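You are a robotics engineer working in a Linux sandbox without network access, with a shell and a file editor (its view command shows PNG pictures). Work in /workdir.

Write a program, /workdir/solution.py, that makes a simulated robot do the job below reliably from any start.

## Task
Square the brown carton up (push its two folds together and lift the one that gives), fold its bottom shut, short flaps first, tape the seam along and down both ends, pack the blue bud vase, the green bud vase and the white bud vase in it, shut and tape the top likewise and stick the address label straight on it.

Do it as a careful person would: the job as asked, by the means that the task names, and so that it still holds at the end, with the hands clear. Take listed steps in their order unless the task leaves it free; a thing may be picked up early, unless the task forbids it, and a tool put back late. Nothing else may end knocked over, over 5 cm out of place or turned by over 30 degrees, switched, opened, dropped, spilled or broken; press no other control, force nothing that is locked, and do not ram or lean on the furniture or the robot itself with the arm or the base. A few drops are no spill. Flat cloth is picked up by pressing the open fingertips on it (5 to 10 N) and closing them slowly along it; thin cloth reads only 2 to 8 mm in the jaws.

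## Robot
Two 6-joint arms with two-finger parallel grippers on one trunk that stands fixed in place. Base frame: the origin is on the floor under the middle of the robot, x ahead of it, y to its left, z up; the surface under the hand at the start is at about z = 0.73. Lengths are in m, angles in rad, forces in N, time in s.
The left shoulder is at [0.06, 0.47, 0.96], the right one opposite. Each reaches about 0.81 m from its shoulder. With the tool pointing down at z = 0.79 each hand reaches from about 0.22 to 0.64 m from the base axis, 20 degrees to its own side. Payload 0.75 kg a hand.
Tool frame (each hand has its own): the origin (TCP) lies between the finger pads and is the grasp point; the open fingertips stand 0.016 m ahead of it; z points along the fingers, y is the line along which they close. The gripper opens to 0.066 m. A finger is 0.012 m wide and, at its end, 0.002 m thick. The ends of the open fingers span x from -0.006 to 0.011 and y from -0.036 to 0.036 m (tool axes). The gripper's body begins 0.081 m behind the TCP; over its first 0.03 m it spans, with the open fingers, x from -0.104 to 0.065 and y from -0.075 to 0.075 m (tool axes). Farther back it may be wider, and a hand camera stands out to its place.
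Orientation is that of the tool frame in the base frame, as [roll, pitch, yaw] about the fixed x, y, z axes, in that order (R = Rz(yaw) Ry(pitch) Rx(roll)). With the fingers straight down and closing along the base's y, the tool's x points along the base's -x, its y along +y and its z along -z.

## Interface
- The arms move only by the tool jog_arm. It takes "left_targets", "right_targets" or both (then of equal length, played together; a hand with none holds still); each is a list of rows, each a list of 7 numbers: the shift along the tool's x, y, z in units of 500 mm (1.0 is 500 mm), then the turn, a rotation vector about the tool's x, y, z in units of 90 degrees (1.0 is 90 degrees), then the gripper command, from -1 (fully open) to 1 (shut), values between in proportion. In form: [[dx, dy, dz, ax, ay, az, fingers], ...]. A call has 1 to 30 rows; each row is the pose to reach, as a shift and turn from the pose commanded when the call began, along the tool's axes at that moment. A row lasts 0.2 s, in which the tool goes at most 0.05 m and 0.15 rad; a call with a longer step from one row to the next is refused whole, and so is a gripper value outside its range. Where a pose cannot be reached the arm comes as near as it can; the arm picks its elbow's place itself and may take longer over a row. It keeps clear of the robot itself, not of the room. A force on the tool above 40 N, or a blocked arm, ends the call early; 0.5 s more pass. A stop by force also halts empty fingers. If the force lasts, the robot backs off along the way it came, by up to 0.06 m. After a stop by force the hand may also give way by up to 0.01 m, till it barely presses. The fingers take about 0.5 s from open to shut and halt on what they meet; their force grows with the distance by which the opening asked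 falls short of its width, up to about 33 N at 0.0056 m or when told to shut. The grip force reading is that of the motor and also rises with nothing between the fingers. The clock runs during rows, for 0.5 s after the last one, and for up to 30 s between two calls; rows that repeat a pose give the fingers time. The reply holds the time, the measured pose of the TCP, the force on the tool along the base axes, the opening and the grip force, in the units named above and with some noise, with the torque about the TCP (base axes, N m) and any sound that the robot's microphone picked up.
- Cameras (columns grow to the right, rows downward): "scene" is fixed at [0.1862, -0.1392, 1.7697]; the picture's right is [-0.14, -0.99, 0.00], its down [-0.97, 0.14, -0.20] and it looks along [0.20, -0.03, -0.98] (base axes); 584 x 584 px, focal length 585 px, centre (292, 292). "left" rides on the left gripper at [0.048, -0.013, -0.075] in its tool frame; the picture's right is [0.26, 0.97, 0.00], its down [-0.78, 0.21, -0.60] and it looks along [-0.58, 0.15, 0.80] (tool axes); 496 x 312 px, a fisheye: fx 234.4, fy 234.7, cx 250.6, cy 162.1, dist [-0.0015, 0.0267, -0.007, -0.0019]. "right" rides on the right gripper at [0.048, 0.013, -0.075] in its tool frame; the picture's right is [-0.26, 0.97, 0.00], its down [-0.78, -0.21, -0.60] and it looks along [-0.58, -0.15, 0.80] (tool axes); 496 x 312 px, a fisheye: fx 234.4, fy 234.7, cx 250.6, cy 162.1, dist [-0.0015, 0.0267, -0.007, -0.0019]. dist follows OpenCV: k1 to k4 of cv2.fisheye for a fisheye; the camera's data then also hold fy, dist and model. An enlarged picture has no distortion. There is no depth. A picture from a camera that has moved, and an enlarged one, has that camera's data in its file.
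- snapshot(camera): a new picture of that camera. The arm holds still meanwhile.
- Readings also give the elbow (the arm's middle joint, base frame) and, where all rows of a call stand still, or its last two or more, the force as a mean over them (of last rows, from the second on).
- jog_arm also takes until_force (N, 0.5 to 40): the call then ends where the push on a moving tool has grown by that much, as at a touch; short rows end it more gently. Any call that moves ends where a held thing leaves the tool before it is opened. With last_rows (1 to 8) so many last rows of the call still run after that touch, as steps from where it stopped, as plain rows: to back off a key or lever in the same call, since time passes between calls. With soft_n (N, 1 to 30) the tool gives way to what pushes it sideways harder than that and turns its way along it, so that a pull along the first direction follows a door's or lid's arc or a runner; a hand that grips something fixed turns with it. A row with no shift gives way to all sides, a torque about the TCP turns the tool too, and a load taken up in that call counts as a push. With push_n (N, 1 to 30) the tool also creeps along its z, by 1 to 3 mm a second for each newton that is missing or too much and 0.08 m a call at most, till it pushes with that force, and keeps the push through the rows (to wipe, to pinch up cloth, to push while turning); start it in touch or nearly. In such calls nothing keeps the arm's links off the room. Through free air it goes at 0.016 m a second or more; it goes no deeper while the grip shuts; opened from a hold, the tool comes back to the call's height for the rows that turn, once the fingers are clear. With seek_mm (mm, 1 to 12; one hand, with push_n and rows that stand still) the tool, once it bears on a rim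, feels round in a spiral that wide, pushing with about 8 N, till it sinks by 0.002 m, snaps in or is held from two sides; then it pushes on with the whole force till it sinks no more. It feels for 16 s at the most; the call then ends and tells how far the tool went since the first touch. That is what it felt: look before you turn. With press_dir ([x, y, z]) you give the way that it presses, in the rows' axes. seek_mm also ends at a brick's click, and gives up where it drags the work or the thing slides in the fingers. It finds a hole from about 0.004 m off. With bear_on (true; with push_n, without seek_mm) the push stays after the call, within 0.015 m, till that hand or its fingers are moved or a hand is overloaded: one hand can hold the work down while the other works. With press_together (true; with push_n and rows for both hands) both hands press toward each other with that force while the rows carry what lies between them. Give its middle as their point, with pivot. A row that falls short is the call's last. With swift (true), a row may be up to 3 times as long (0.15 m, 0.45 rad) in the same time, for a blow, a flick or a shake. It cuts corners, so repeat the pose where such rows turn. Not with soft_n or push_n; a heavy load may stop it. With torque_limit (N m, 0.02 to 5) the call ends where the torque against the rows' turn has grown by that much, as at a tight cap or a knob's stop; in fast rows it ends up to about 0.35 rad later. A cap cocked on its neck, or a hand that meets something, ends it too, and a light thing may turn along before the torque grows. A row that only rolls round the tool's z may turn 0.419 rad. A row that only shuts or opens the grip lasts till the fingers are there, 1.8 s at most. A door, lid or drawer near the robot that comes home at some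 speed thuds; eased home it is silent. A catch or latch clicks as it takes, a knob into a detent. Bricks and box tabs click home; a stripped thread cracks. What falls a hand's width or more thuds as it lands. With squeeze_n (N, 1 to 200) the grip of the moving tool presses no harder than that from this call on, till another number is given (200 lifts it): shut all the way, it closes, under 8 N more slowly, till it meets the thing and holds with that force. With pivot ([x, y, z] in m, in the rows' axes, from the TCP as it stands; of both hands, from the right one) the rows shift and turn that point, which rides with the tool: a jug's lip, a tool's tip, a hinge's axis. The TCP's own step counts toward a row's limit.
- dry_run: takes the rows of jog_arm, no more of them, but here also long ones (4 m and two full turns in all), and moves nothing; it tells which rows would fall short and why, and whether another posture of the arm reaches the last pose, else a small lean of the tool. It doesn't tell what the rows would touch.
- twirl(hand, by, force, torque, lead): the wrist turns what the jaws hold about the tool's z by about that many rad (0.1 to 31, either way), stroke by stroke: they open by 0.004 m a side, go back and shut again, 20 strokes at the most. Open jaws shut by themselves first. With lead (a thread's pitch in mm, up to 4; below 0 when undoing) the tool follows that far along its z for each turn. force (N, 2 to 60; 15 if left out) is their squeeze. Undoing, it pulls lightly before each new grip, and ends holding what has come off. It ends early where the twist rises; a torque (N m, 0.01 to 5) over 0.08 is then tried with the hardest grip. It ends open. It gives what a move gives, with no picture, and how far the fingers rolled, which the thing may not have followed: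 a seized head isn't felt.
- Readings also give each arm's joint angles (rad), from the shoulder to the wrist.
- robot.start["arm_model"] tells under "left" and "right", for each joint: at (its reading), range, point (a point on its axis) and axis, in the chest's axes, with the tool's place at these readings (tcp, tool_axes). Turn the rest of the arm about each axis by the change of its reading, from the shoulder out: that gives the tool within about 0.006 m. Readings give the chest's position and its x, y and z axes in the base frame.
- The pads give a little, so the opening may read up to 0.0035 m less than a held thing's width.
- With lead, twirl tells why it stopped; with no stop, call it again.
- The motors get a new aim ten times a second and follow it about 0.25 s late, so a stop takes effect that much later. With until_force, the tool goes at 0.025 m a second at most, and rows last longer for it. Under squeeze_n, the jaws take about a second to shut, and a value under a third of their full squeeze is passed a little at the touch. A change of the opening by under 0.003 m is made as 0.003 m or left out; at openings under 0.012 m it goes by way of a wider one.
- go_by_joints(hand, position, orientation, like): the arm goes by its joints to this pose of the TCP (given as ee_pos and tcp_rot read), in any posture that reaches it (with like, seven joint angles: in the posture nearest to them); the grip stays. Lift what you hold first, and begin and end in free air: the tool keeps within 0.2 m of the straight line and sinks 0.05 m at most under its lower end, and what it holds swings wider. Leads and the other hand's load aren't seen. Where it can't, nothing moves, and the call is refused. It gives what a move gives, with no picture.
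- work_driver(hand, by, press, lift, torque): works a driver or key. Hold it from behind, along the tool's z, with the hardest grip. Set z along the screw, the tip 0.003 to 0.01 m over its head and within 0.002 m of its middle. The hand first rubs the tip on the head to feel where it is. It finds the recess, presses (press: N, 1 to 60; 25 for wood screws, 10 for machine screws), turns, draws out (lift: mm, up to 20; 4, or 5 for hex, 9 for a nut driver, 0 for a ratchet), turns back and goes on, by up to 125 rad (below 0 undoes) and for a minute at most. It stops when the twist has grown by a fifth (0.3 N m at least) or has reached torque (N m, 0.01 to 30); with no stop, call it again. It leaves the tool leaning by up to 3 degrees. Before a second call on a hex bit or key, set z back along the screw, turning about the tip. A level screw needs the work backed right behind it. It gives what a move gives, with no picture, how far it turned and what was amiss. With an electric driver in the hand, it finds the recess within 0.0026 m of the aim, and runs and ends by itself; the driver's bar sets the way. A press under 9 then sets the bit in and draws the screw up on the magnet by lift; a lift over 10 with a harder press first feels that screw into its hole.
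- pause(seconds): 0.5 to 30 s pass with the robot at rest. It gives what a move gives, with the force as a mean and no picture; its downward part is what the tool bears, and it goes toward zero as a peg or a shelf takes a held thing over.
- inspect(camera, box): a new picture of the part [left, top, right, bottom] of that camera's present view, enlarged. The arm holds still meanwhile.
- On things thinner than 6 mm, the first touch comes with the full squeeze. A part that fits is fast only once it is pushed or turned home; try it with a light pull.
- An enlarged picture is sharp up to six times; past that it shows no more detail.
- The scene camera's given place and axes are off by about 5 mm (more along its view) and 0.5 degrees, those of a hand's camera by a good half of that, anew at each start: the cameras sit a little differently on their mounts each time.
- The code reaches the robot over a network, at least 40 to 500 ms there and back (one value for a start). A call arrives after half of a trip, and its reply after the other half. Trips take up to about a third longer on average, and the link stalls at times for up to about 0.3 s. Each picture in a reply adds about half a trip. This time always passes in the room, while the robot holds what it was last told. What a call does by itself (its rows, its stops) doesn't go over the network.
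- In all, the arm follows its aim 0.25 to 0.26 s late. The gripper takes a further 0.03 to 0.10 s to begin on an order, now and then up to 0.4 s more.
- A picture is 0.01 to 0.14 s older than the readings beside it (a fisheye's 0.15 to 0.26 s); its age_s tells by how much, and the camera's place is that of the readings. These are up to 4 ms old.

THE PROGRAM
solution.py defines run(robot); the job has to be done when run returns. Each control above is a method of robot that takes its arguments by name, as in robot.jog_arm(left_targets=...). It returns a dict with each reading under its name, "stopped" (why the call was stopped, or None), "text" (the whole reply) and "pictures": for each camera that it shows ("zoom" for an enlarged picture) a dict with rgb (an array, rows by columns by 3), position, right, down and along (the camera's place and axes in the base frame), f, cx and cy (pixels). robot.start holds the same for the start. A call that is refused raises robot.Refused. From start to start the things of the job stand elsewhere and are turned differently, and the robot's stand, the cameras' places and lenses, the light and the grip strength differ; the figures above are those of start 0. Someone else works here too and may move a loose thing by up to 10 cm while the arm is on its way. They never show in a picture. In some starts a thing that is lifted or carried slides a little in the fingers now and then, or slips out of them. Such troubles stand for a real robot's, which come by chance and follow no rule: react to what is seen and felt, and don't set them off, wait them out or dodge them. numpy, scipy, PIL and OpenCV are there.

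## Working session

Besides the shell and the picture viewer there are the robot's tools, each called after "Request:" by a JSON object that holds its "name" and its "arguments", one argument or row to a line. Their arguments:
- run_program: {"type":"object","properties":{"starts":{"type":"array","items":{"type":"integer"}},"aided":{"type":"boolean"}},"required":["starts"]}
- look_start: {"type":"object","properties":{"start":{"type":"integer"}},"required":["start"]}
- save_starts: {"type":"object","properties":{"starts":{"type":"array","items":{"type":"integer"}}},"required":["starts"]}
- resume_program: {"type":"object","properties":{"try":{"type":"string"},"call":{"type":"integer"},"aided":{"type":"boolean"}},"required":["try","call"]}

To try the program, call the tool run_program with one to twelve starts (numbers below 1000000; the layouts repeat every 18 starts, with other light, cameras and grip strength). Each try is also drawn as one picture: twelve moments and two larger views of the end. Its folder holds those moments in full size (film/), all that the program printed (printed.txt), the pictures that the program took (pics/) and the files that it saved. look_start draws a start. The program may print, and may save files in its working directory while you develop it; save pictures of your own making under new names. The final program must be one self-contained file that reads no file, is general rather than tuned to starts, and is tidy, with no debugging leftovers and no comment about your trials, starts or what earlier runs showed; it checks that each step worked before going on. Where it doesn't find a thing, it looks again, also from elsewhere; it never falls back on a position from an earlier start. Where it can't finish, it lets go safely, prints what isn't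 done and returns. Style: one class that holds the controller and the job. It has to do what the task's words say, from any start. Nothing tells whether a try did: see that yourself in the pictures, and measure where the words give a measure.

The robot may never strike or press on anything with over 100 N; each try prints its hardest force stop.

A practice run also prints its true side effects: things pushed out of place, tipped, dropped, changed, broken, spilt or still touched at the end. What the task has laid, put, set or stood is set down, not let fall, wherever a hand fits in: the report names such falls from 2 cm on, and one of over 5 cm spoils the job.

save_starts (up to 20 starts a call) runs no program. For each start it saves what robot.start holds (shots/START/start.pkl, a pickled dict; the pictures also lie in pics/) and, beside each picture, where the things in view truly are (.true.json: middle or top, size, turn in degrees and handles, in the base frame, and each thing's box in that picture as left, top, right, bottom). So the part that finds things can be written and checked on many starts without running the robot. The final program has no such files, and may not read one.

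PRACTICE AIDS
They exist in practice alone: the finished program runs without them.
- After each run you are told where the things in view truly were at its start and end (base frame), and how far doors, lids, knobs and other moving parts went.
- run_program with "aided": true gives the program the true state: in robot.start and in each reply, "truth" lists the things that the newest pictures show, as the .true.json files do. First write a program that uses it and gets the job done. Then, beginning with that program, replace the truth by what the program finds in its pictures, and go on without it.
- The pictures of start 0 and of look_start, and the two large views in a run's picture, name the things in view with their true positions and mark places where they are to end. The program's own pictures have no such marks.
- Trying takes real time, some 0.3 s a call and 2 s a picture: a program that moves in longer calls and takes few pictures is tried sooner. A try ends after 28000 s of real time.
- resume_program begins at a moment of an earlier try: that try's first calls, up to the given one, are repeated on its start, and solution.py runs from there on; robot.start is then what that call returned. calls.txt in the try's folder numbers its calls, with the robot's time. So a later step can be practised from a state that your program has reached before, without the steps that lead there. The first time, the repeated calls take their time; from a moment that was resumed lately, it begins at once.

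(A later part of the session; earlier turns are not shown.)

View /workdir/view/m0.png

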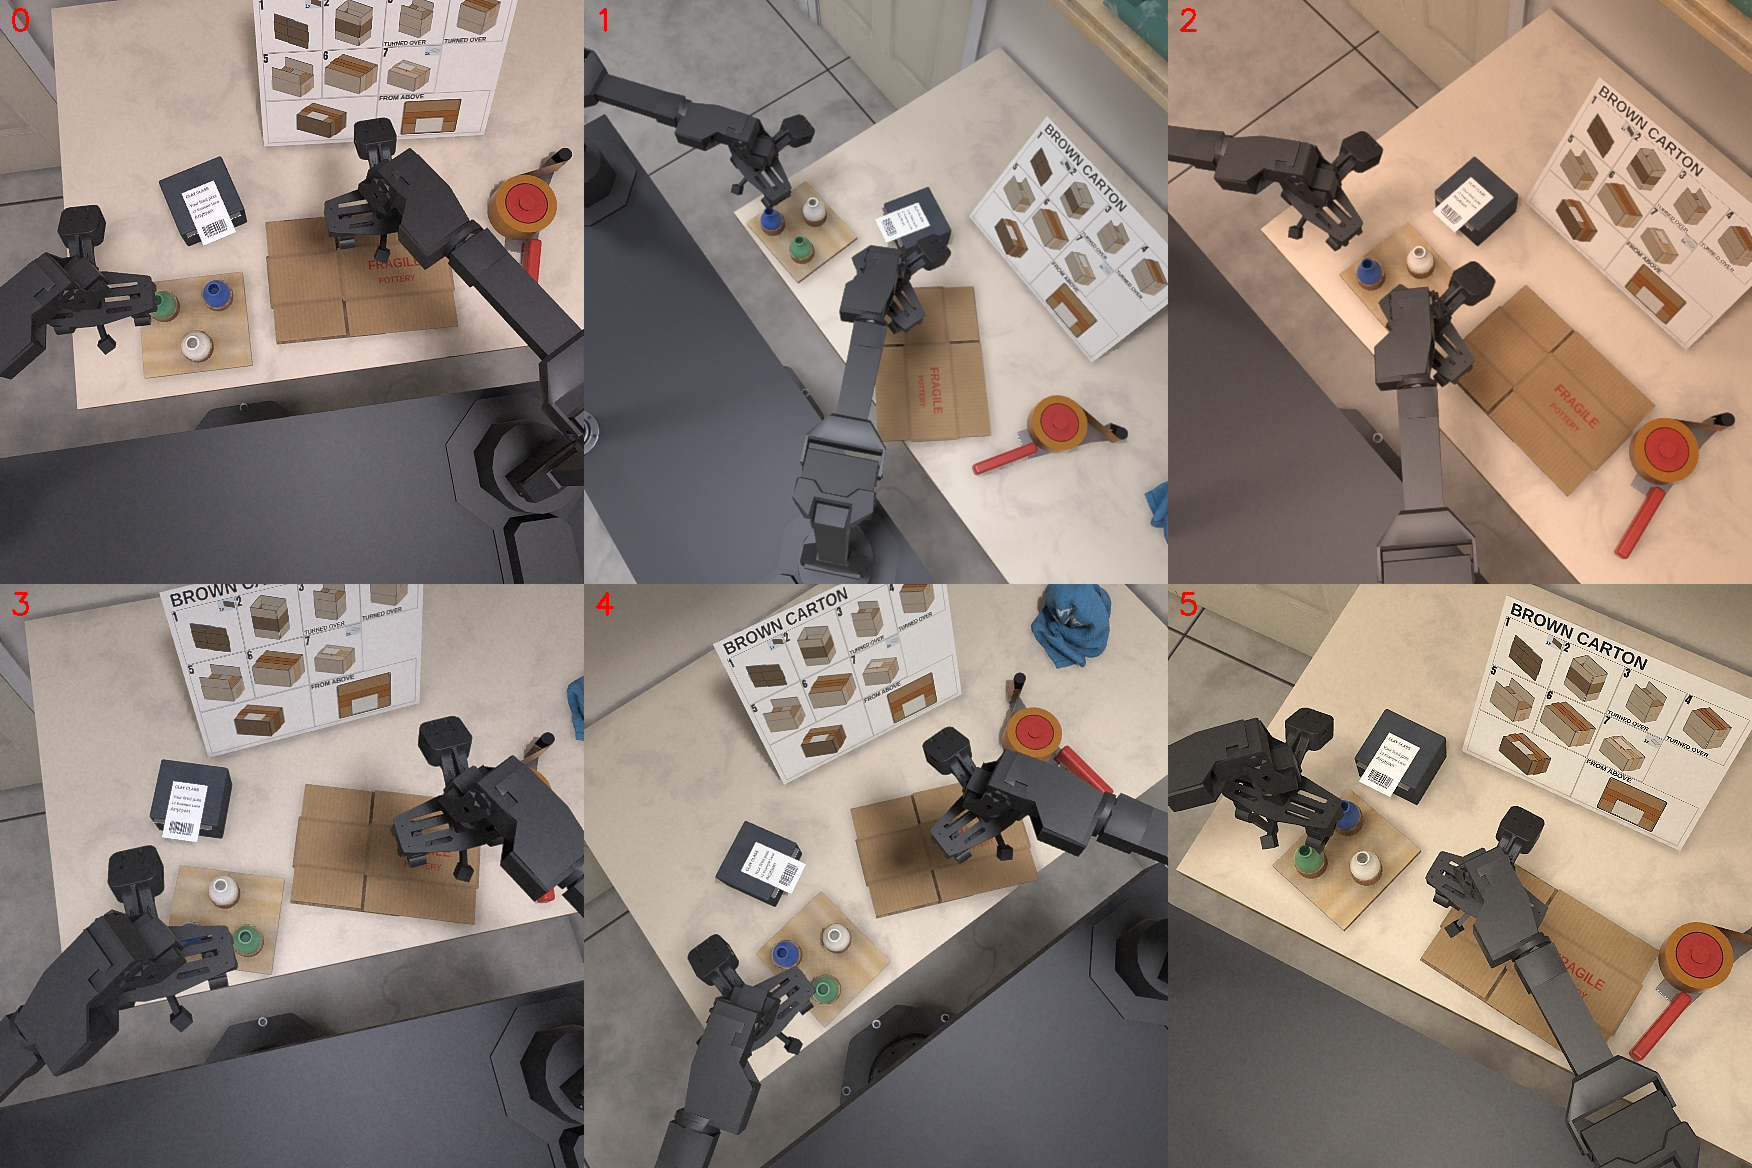

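View /workdir/view/m1.png

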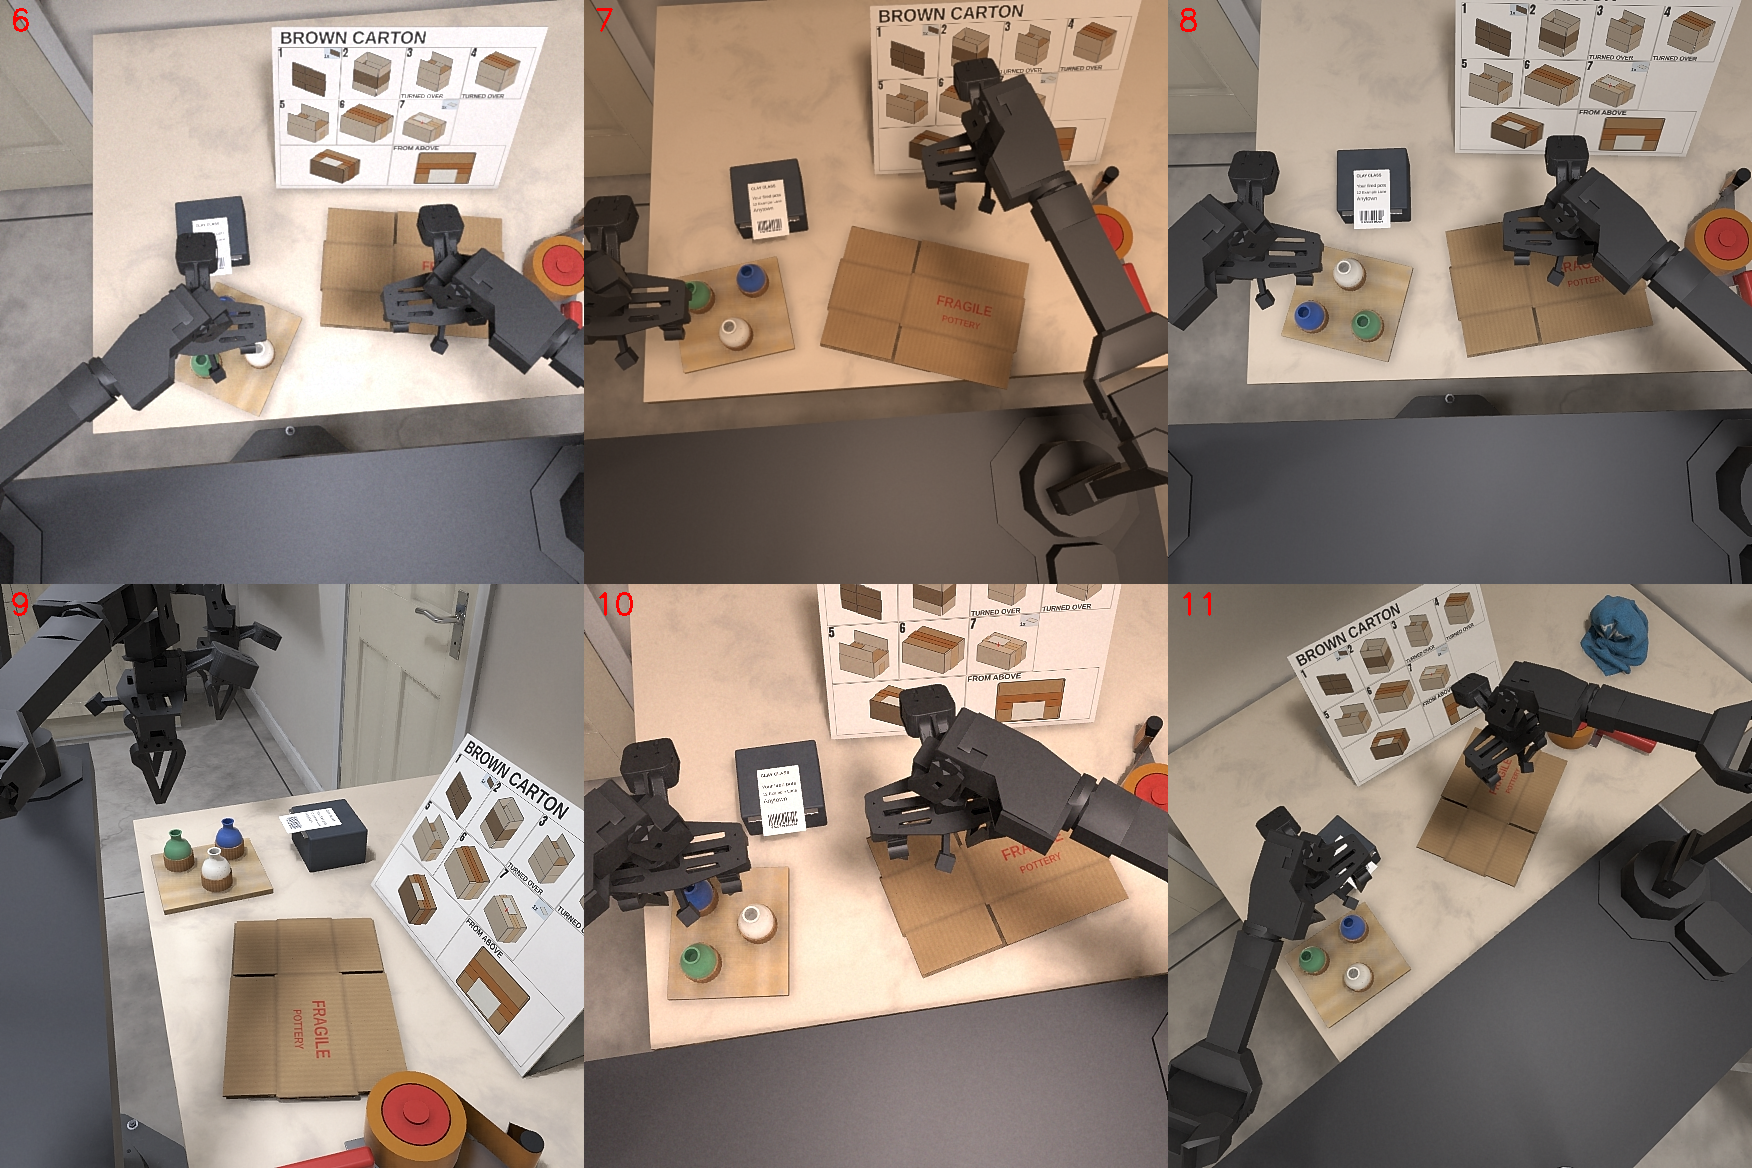

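View /workdir/view/m2.png

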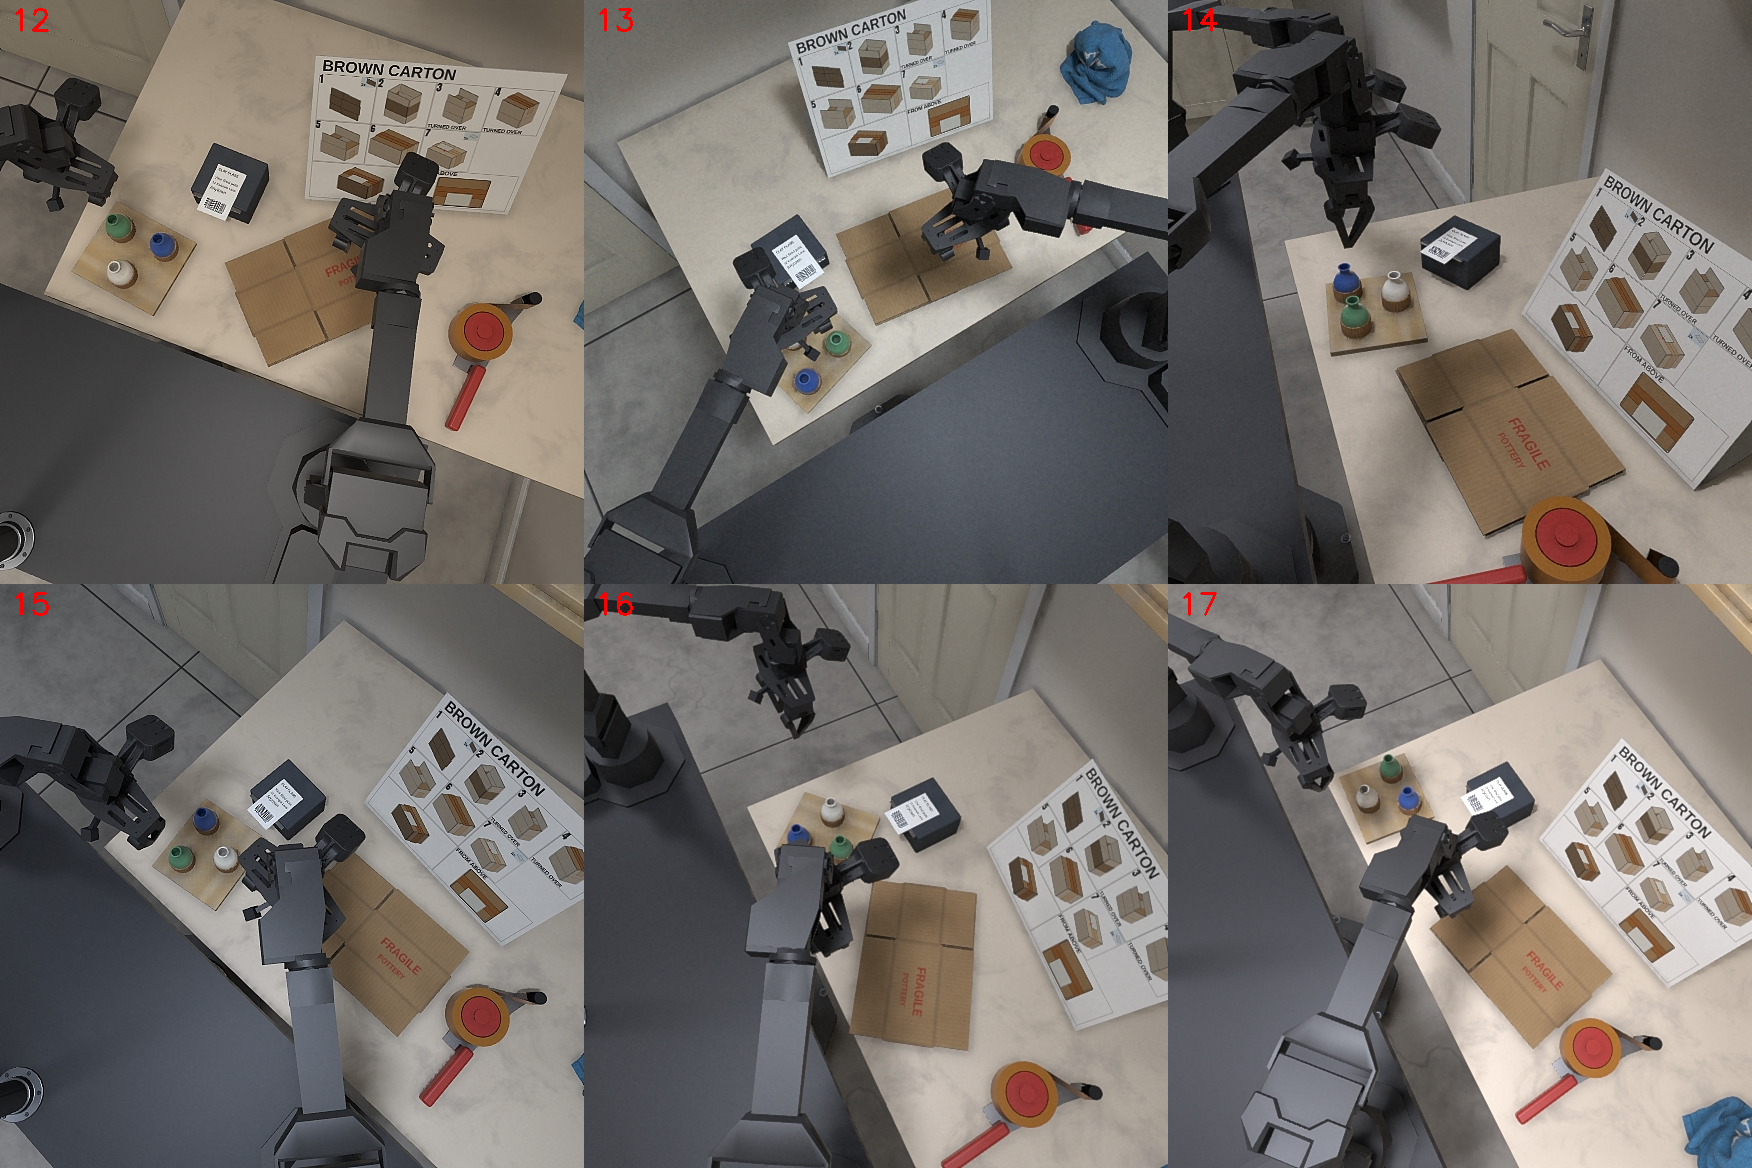

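```bash
cd /workdir; cat > solution.py <<'E'
import numpy as np, json
from scipy.spatial.transform import Rotation as Rot
def run(robot):
    s=robot.start
    print([a for a in dir(robot) if not a.startswith('_')])
    print(json.dumps(s.get('truth'),indent=0)[:6000].replace('\n',''))
    r=robot.inspect(camera='scene',box=[370,140,584,354]); print(r['text']); print({k:v for k,v in r.items() if k not in('pictures','text','truth')})
    r=robot.inspect(camera='scene',box=[440,160,584,304])
    r=robot.inspect(camera='scene',box=[370,300,584,500])
    r=robot.inspect(camera='scene',box=[330,460,584,584])
    r=robot.inspect(camera='scene',box=[270,190,390,310])
    r=robot.inspect(camera='scene',box=[140,210,280,350])
    r=robot.inspect(camera='scene',box=[210,320,420,530])
    r=robot.inspect(camera='scene',box=[60,20,300,260])
    rows=[[0,0,-0.02*i,0,0,0,-1] for i in range(1,6)]
    r=robot.jog_arm(left_targets=rows,right_targets=rows); print(r['text']); print(list(r['pictures']))
    r=robot.pause(seconds=1); print(r['text'])
    r=robot.dry_run(left_targets=[[0,0,-1,0,0,0,-1]]); print(r['text']); print({k:v for k,v in r.items() if k not in('pictures','text','truth')})
E
```

```text
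(no output)
```

Request:
{"name": "run_program", "arguments": {
  "starts": [9],
  "aided": true
}}

```text
start 9: the program ran to its end; ended at 5 s after 11 calls; force stops 0; side effects: none; picture: runs/003_start9/film.png
truly, at the start (base frame, m): brown carton middle [0.46, -0.075, 0.732], turned -104.0 degrees; bud vase middle [0.406, 0.235, 0.777], turned 1.0 degrees; brown carton inside top [0.419, -0.064, 0.798], turned -104.0 degrees; bud vase middle [0.31, 0.224, 0.777], turned 1.0 degrees; bud vase middle [0.365, 0.148, 0.777], turned 1.0 degrees; address label middle [0.553, 0.205, 0.805], turned -90.0 degrees; vase board middle [0.359, 0.191, 0.736], turned -179.0 degrees; label feeder middle [0.585, 0.205, 0.767], turned -90.0 degrees; brown carton back bottom flap middle [0.349, -0.18, 0.74], turned to 0.0 degrees (shut 90.0, open 0.0); brown carton front bottom flap middle [0.381, -0.054, 0.732], turned to 0.0 degrees (shut 90.0, open 0.0); brown carton left bottom flap middle [0.394, -0.021, 0.738], turned to 0.0 degrees (shut 90.0, open 0.0); brown carton right bottom flap middle [0.344, -0.215, 0.734], turned to -0.0 degrees (shut 90.0, open 0.0); brown carton back wall middle [0.428, -0.2, 0.74], turned to 178.0 degrees (shut 90.0, open 0.0); brown carton left wall middle [0.469, -0.041, 0.738], turned to 2.0 degrees (shut 90.0, open 0.0); brown carton right wall middle [0.419, -0.235, 0.734], turned to 2.0 degrees (shut 90.0, open 0.0); brown carton left top flap middle [0.544, -0.06, 0.738], turned to 0.0 degrees (shut 90.0, open 0.0)
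truly, at the end (base frame, m): brown carton middle [0.46, -0.075, 0.732], turned -104.0 degrees; bud vase middle [0.406, 0.235, 0.777], turned 1.0 degrees; brown carton inside top [0.419, -0.064, 0.798], turned -104.0 degrees; bud vase middle [0.31, 0.224, 0.777], turned 1.0 degrees; bud vase middle [0.365, 0.148, 0.777], turned 1.0 degrees; address label middle [0.553, 0.205, 0.805], turned -90.0 degrees; vase board middle [0.359, 0.191, 0.736], turned -179.0 degrees; label feeder middle [0.585, 0.205, 0.767], turned -90.0 degrees; brown carton back bottom flap middle [0.349, -0.18, 0.74], turned to 0.0 degrees (shut 90.0, open 0.0); brown carton front bottom flap middle [0.381, -0.054, 0.732], turned to 0.0 degrees (shut 90.0, open 0.0); brown carton left bottom flap middle [0.394, -0.021, 0.738], turned to 0.0 degrees (shut 90.0, open 0.0); brown carton right bottom flap middle [0.344, -0.215, 0.734], turned to -0.0 degrees (shut 90.0, open 0.0); brown carton back wall middle [0.428, -0.2, 0.74], turned to 178.0 degrees (shut 90.0, open 0.0); brown carton left wall middle [0.469, -0.041, 0.738], turned to 2.0 degrees (shut 90.0, open 0.0); brown carton right wall middle [0.419, -0.235, 0.734], turned to 2.0 degrees (shut 90.0, open 0.0)
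truly, parts that move: brown carton back bottom flap turns from 90 (shut) to 0 (open) degrees: 0 at the start, 0 to 0 on the way, 0 at the end; brown carton front bottom flap turns from 90 (shut) to 0 (open) degrees: 0 at the start, 0 to 0 on the way, 0 at the end; brown carton left bottom flap turns from 90 (shut) to 0 (open) degrees: 0 at the start, 0 to 0 on the way, 0 at the end; brown carton right bottom flap turns from 90 (shut) to 0 (open) degrees: -0 at the start, -0 to -0 on the way, -0 at the end; brown carton back wall turns from 90 (shut) to 0 (open) degrees: 178 at the start, 178 to 178 on the way, 178 at the end; brown carton left wall turns from 90 (shut) to 0 (open) degrees: 2 at the start, 2 to 2 on the way, 2 at the end; brown carton right wall turns from 90 (shut) to 0 (open) degrees: 2 at the start, 2 to 2 on the way, 2 at the end; brown carton left top flap turns from 90 (shut) to 0 (open) degrees: 0 at the start, 0 to 0 on the way, 0 at the end
: 2.0,"shut_open": [90.0,0.0]},{"name": "brown carton right wall","centre": [0.419,-0.235,0.734],"moves": "turns","axis": [-0.97,0.25,0.0],"pivot": [0.435,-0.171,0.733],"now": 2.0,"shut_open": [90.0,0.0]},{"name": "brown carton left top flap","centre": [0.544,-0.06,0.738],"handles": [[0.568,-0.066,0.738]],"moves": "turns","axis": [0.25,0.97,-0.03],"pivot": [0.512,-0.052,0.738],"now": 0.0,"shut_open": [90.0,0.0]}]
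2.73 times; it has an f, cx and cy of its own
{'stopped': None, '2.73 times; it has an f, cx and cy of its own': ''}
time: 2.9
left_ee_pos: [0.4246, 0.3586, 1.0201]
left_tcp_rot: [3.131, -0.038, 3.141]
left_force: [0.5, -0.1, -7.7]
left_wrist_torque: [-0.09, -0.3, 0.01]
left_opening: 0.0659
left_grasp_force: 0.0
left_joint angles: [0.295, 0.106, 0.0, 1.571, 0.002, 1.504, 0.295]
left_elbow: [0.1472, 0.4429, 1.2519]
right_ee_pos: [0.281, -0.0707, 1.1273]
right_tcp_rot: [-3.137, -0.002, 3.141]
right_force: [-12.2, -19.7, -15.0]
right_wrist_torque: [0.25, -0.21, -0.04]
right_opening: 0.0659
right_grasp_force: 0.0
right_joint angles: [1.065, 0.447, 0.0, 0.703, 0.0, 1.997, 1.063]
right_elbow: [0.149, -0.31, 1.2051]
left joints allow a turn about the tool's z of: [3.316, -2.618]
right joints allow a turn about the tool's z of: [1.92, -4.014]
chest position: [0.0, -0.0, 0.9599]
chest axes: [[1.0, 0.0, 0.0], [0.0, 1.0, 0.0], [0.0, 0.0, 1.0]]
[]
time: 4.5
left_ee_pos: [0.425, 0.3587, 1.0215]
left_tcp_rot: [3.131, -0.037, -3.142]
left_force: [0.0, 0.4, -7.7]
left_mean force: [0.03, 0.21, -7.59]
left_wrist_torque: [-0.09, -0.24, 0.0]
left_opening: 0.0659
left_grasp_force: 0.1
left_joint angles: [0.297, 0.106, 0.0, 1.569, 0.002, 1.506, 0.295]
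left_elbow: [0.147, 0.4438, 1.2521]
right_ee_pos: [0.2812, -0.0707, 1.1276]
right_tcp_rot: [-3.137, -0.002, 3.141]
right_force: [-10.7, -17.1, -13.8]
right_mean force: [-11.04, -19.03, -14.75]
right_wrist_torque: [0.24, -0.18, -0.05]
right_opening: 0.0659
right_grasp_force: 0.1
right_joint angles: [1.065, 0.449, 0.0, 0.7, 0.0, 1.998, 1.063]
right_elbow: [0.1491, -0.309, 1.205]
chest position: [0.0, -0.0, 0.9599]
chest axes: [[1.0, 0.0, 0.0], [0.0, 1.0, 0.0], [0.0, 0.0, 1.0]]
left hand would fall short: row 1 (row 1: joint 5 at its end (1 is at the shoulder); short by 0.326 m and 0.0 rad; no clear posture reaches the last pose from here)
{'stopped': None, 'left hand would fall short': 'row 1 (row 1: joint 5 at its end (1 is at the shoulder); short by 0.326 m and 0.0 rad; no clear posture reaches the last pose from here)'}
```

```bash
cd /workdir; ls -R runs/003_start9 | head -60; head -c 1200 runs/003_start9/printed.txt; cat runs/003_start9/calls.txt; cat runs/003_start9/pics/001*.json
```

```text
runs/003_start9:
calls.txt
film
film.png
pics
printed.txt
solution.py

runs/003_start9/film:
00_0s.png
01_0s.png
02_0s.png
03_0s.png
04_0s.png
05_0s.png
06_5s.png
07_5s.png
08_5s.png
09_5s.png
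10_5s.png
11_5s.png

runs/003_start9/pics:
000_left.json
000_left.png
000_right.json
000_right.png
000_scene.json
000_scene.png
001_zoom.json
001_zoom.png
002_zoom.json
002_zoom.png
003_zoom.json
003_zoom.png
004_zoom.json
004_zoom.png
005_zoom.json
005_zoom.png
006_zoom.json
006_zoom.png
007_zoom.json
007_zoom.png
008_zoom.json
008_zoom.png
['Refused', 'start']
[{"name": "brown carton","centre": [0.46,-0.075,0.732],"size": [0.2,0.096,0.004],"yaw": -104.0,"tilt": 0,"foot_top_z": [0.73,0.733]},{"name": "bud vase","centre": [0.406,0.235,0.777],"size": [0.053,0.053,0.07],"yaw": 1.0,"tilt": 0,"foot_top_z": [0.742,0.812]},{"name": "brown carton inside","top": [0.419,-0.064,0.798],"size": [0.188,0.118],"yaw": -104.0},{"name": "bud vase","centre": [0.31,0.224,0.777],"size": [0.053,0.053,0.07],"yaw": 1.0,"tilt": 0,"foot_top_z": [0.742,0.812]},{"name": "bud vase","centre": [0.365,0.148,0.777],"size": [0.053,0.053,0.07],"yaw": 1.0,"tilt": 0,"foot_top_z": [0.742,0.812]},{"name": "address label","centre": [0.553,0.205,0.805],"size": [0.06,0.102,0.0],"yaw": -90.0,"tilt": 0,"foot_top_z": [0.804,0.806]},{"name": "vase board","centre": [0.359,0.191,0.736],"size": [0.19,0.17,0.012],"yaw": -179.0,"tilt": 0,"foot_top_z": [0.73,0.742]},{"name": "label feeder","centre": [0.585,0.205,0.767],"size": [0.12,0.118,0.075],"yaw": -90.0,"tilt": 0,"foot_top_z": [0.73,0.805]},{"name": "brown carton back bottom flap","centre": [0.349,-0.18,0.74],"handles": [[0.317,-0.205,0.74]],"moves": "turns","axis": [-0.25,-0.97,0.0],"pivot": [0.381,-0.188,0.74],"1 0.1 s inspect
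2 0.2 s inspect
3 0.4 s inspect
4 0.6 s inspect
5 0.7 s inspect
6 0.9 s inspect
7 1.1 s inspect
8 1.2 s inspect
9 2.9 s jog_arm
10 4.5 s pause
11 4.7 s dry_run
{"position": [0.2539, -0.6972, 1.3915], "right": [0.9587, -0.2844, 0.0], "down": [-0.1705, -0.5746, -0.8005], "along": [0.2277, 0.7674, -0.5994], "f": 1660.3, "cx": -212.9, "cy": 414.8, "age_s": 0.098}
```

View /workdir/runs/003_start9/film.png

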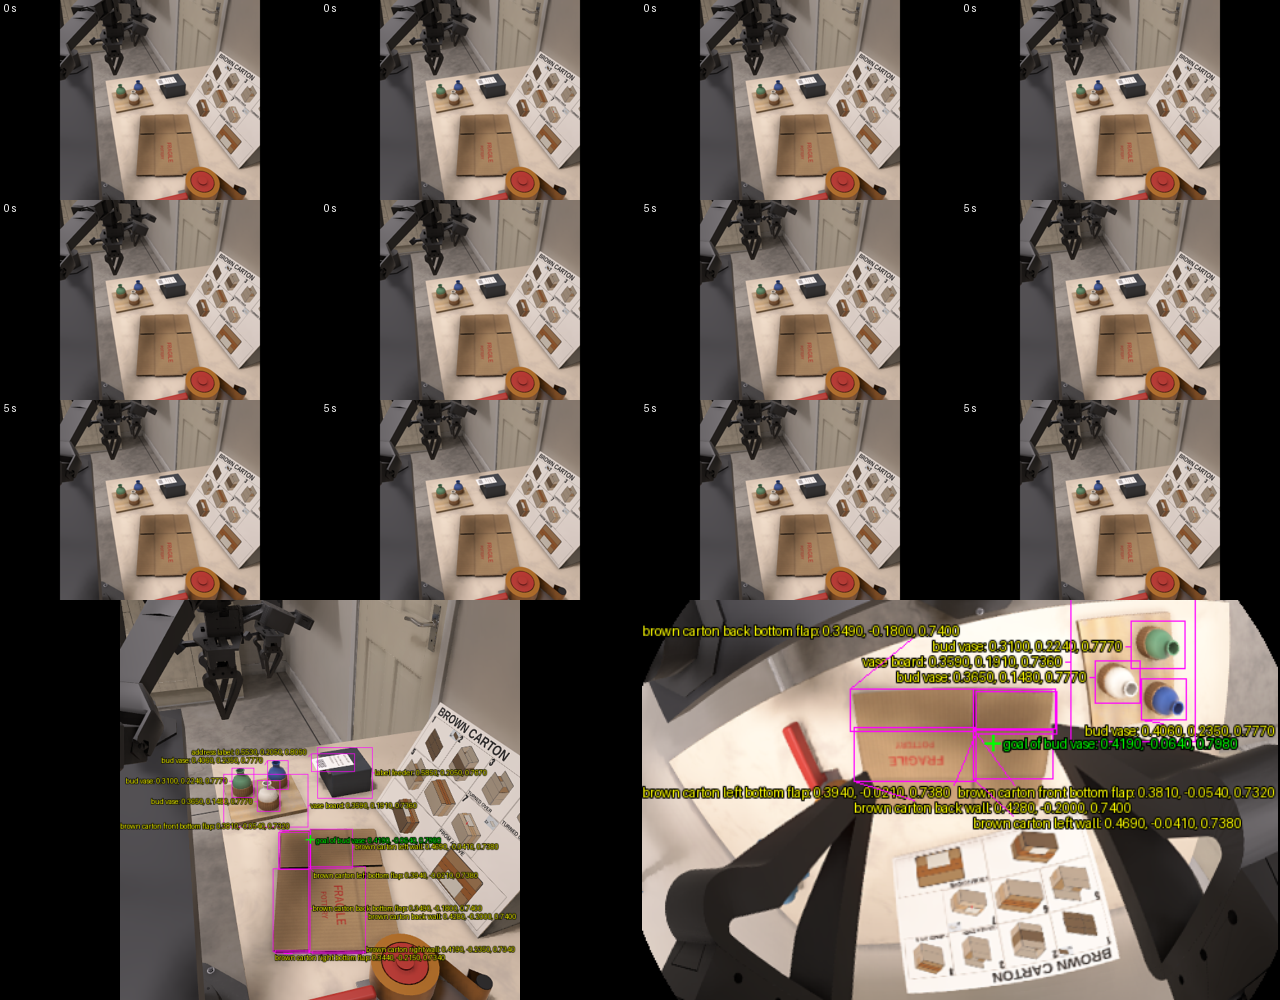

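```bash
cd /workdir; cat > dev/tile.py <<'E'
import sys,cv2,numpy as np,glob
# tile.py out cols width files...
out,cols,w=sys.argv[1],int(sys.argv[2]),int(sys.argv[3])
ims=[]
for f in sys.argv[4:]:
    im=cv2.imread(f); s=w/im.shape[1]
    im=cv2.resize(im,(w,int(im.shape[0]*s)),interpolation=cv2.INTER_AREA if s<1 else cv2.INTER_CUBIC)
    cv2.putText(im,f.split('/')[-1][:-4],(4,16),0,0.5,(0,255,255),1)
    ims.append(im)
rows=[]
for i in range(0,len(ims),cols):
    r=ims[i:i+cols]; h=max(x.shape[0] for x in r)
    r=[np.pad(x,((0,h-x.shape[0]),(0,0),(0,0))) for x in r]
    r+= [np.zeros((h,w,3),np.uint8)]*(cols-len(r))
    rows.append(np.hstack(r))
cv2.imwrite(out,np.vstack(rows))
E
python3 dev/tile.py view/a.png 3 584 runs/003_start9/pics/00[1-8]_zoom.png
```

```text
(no output)
```

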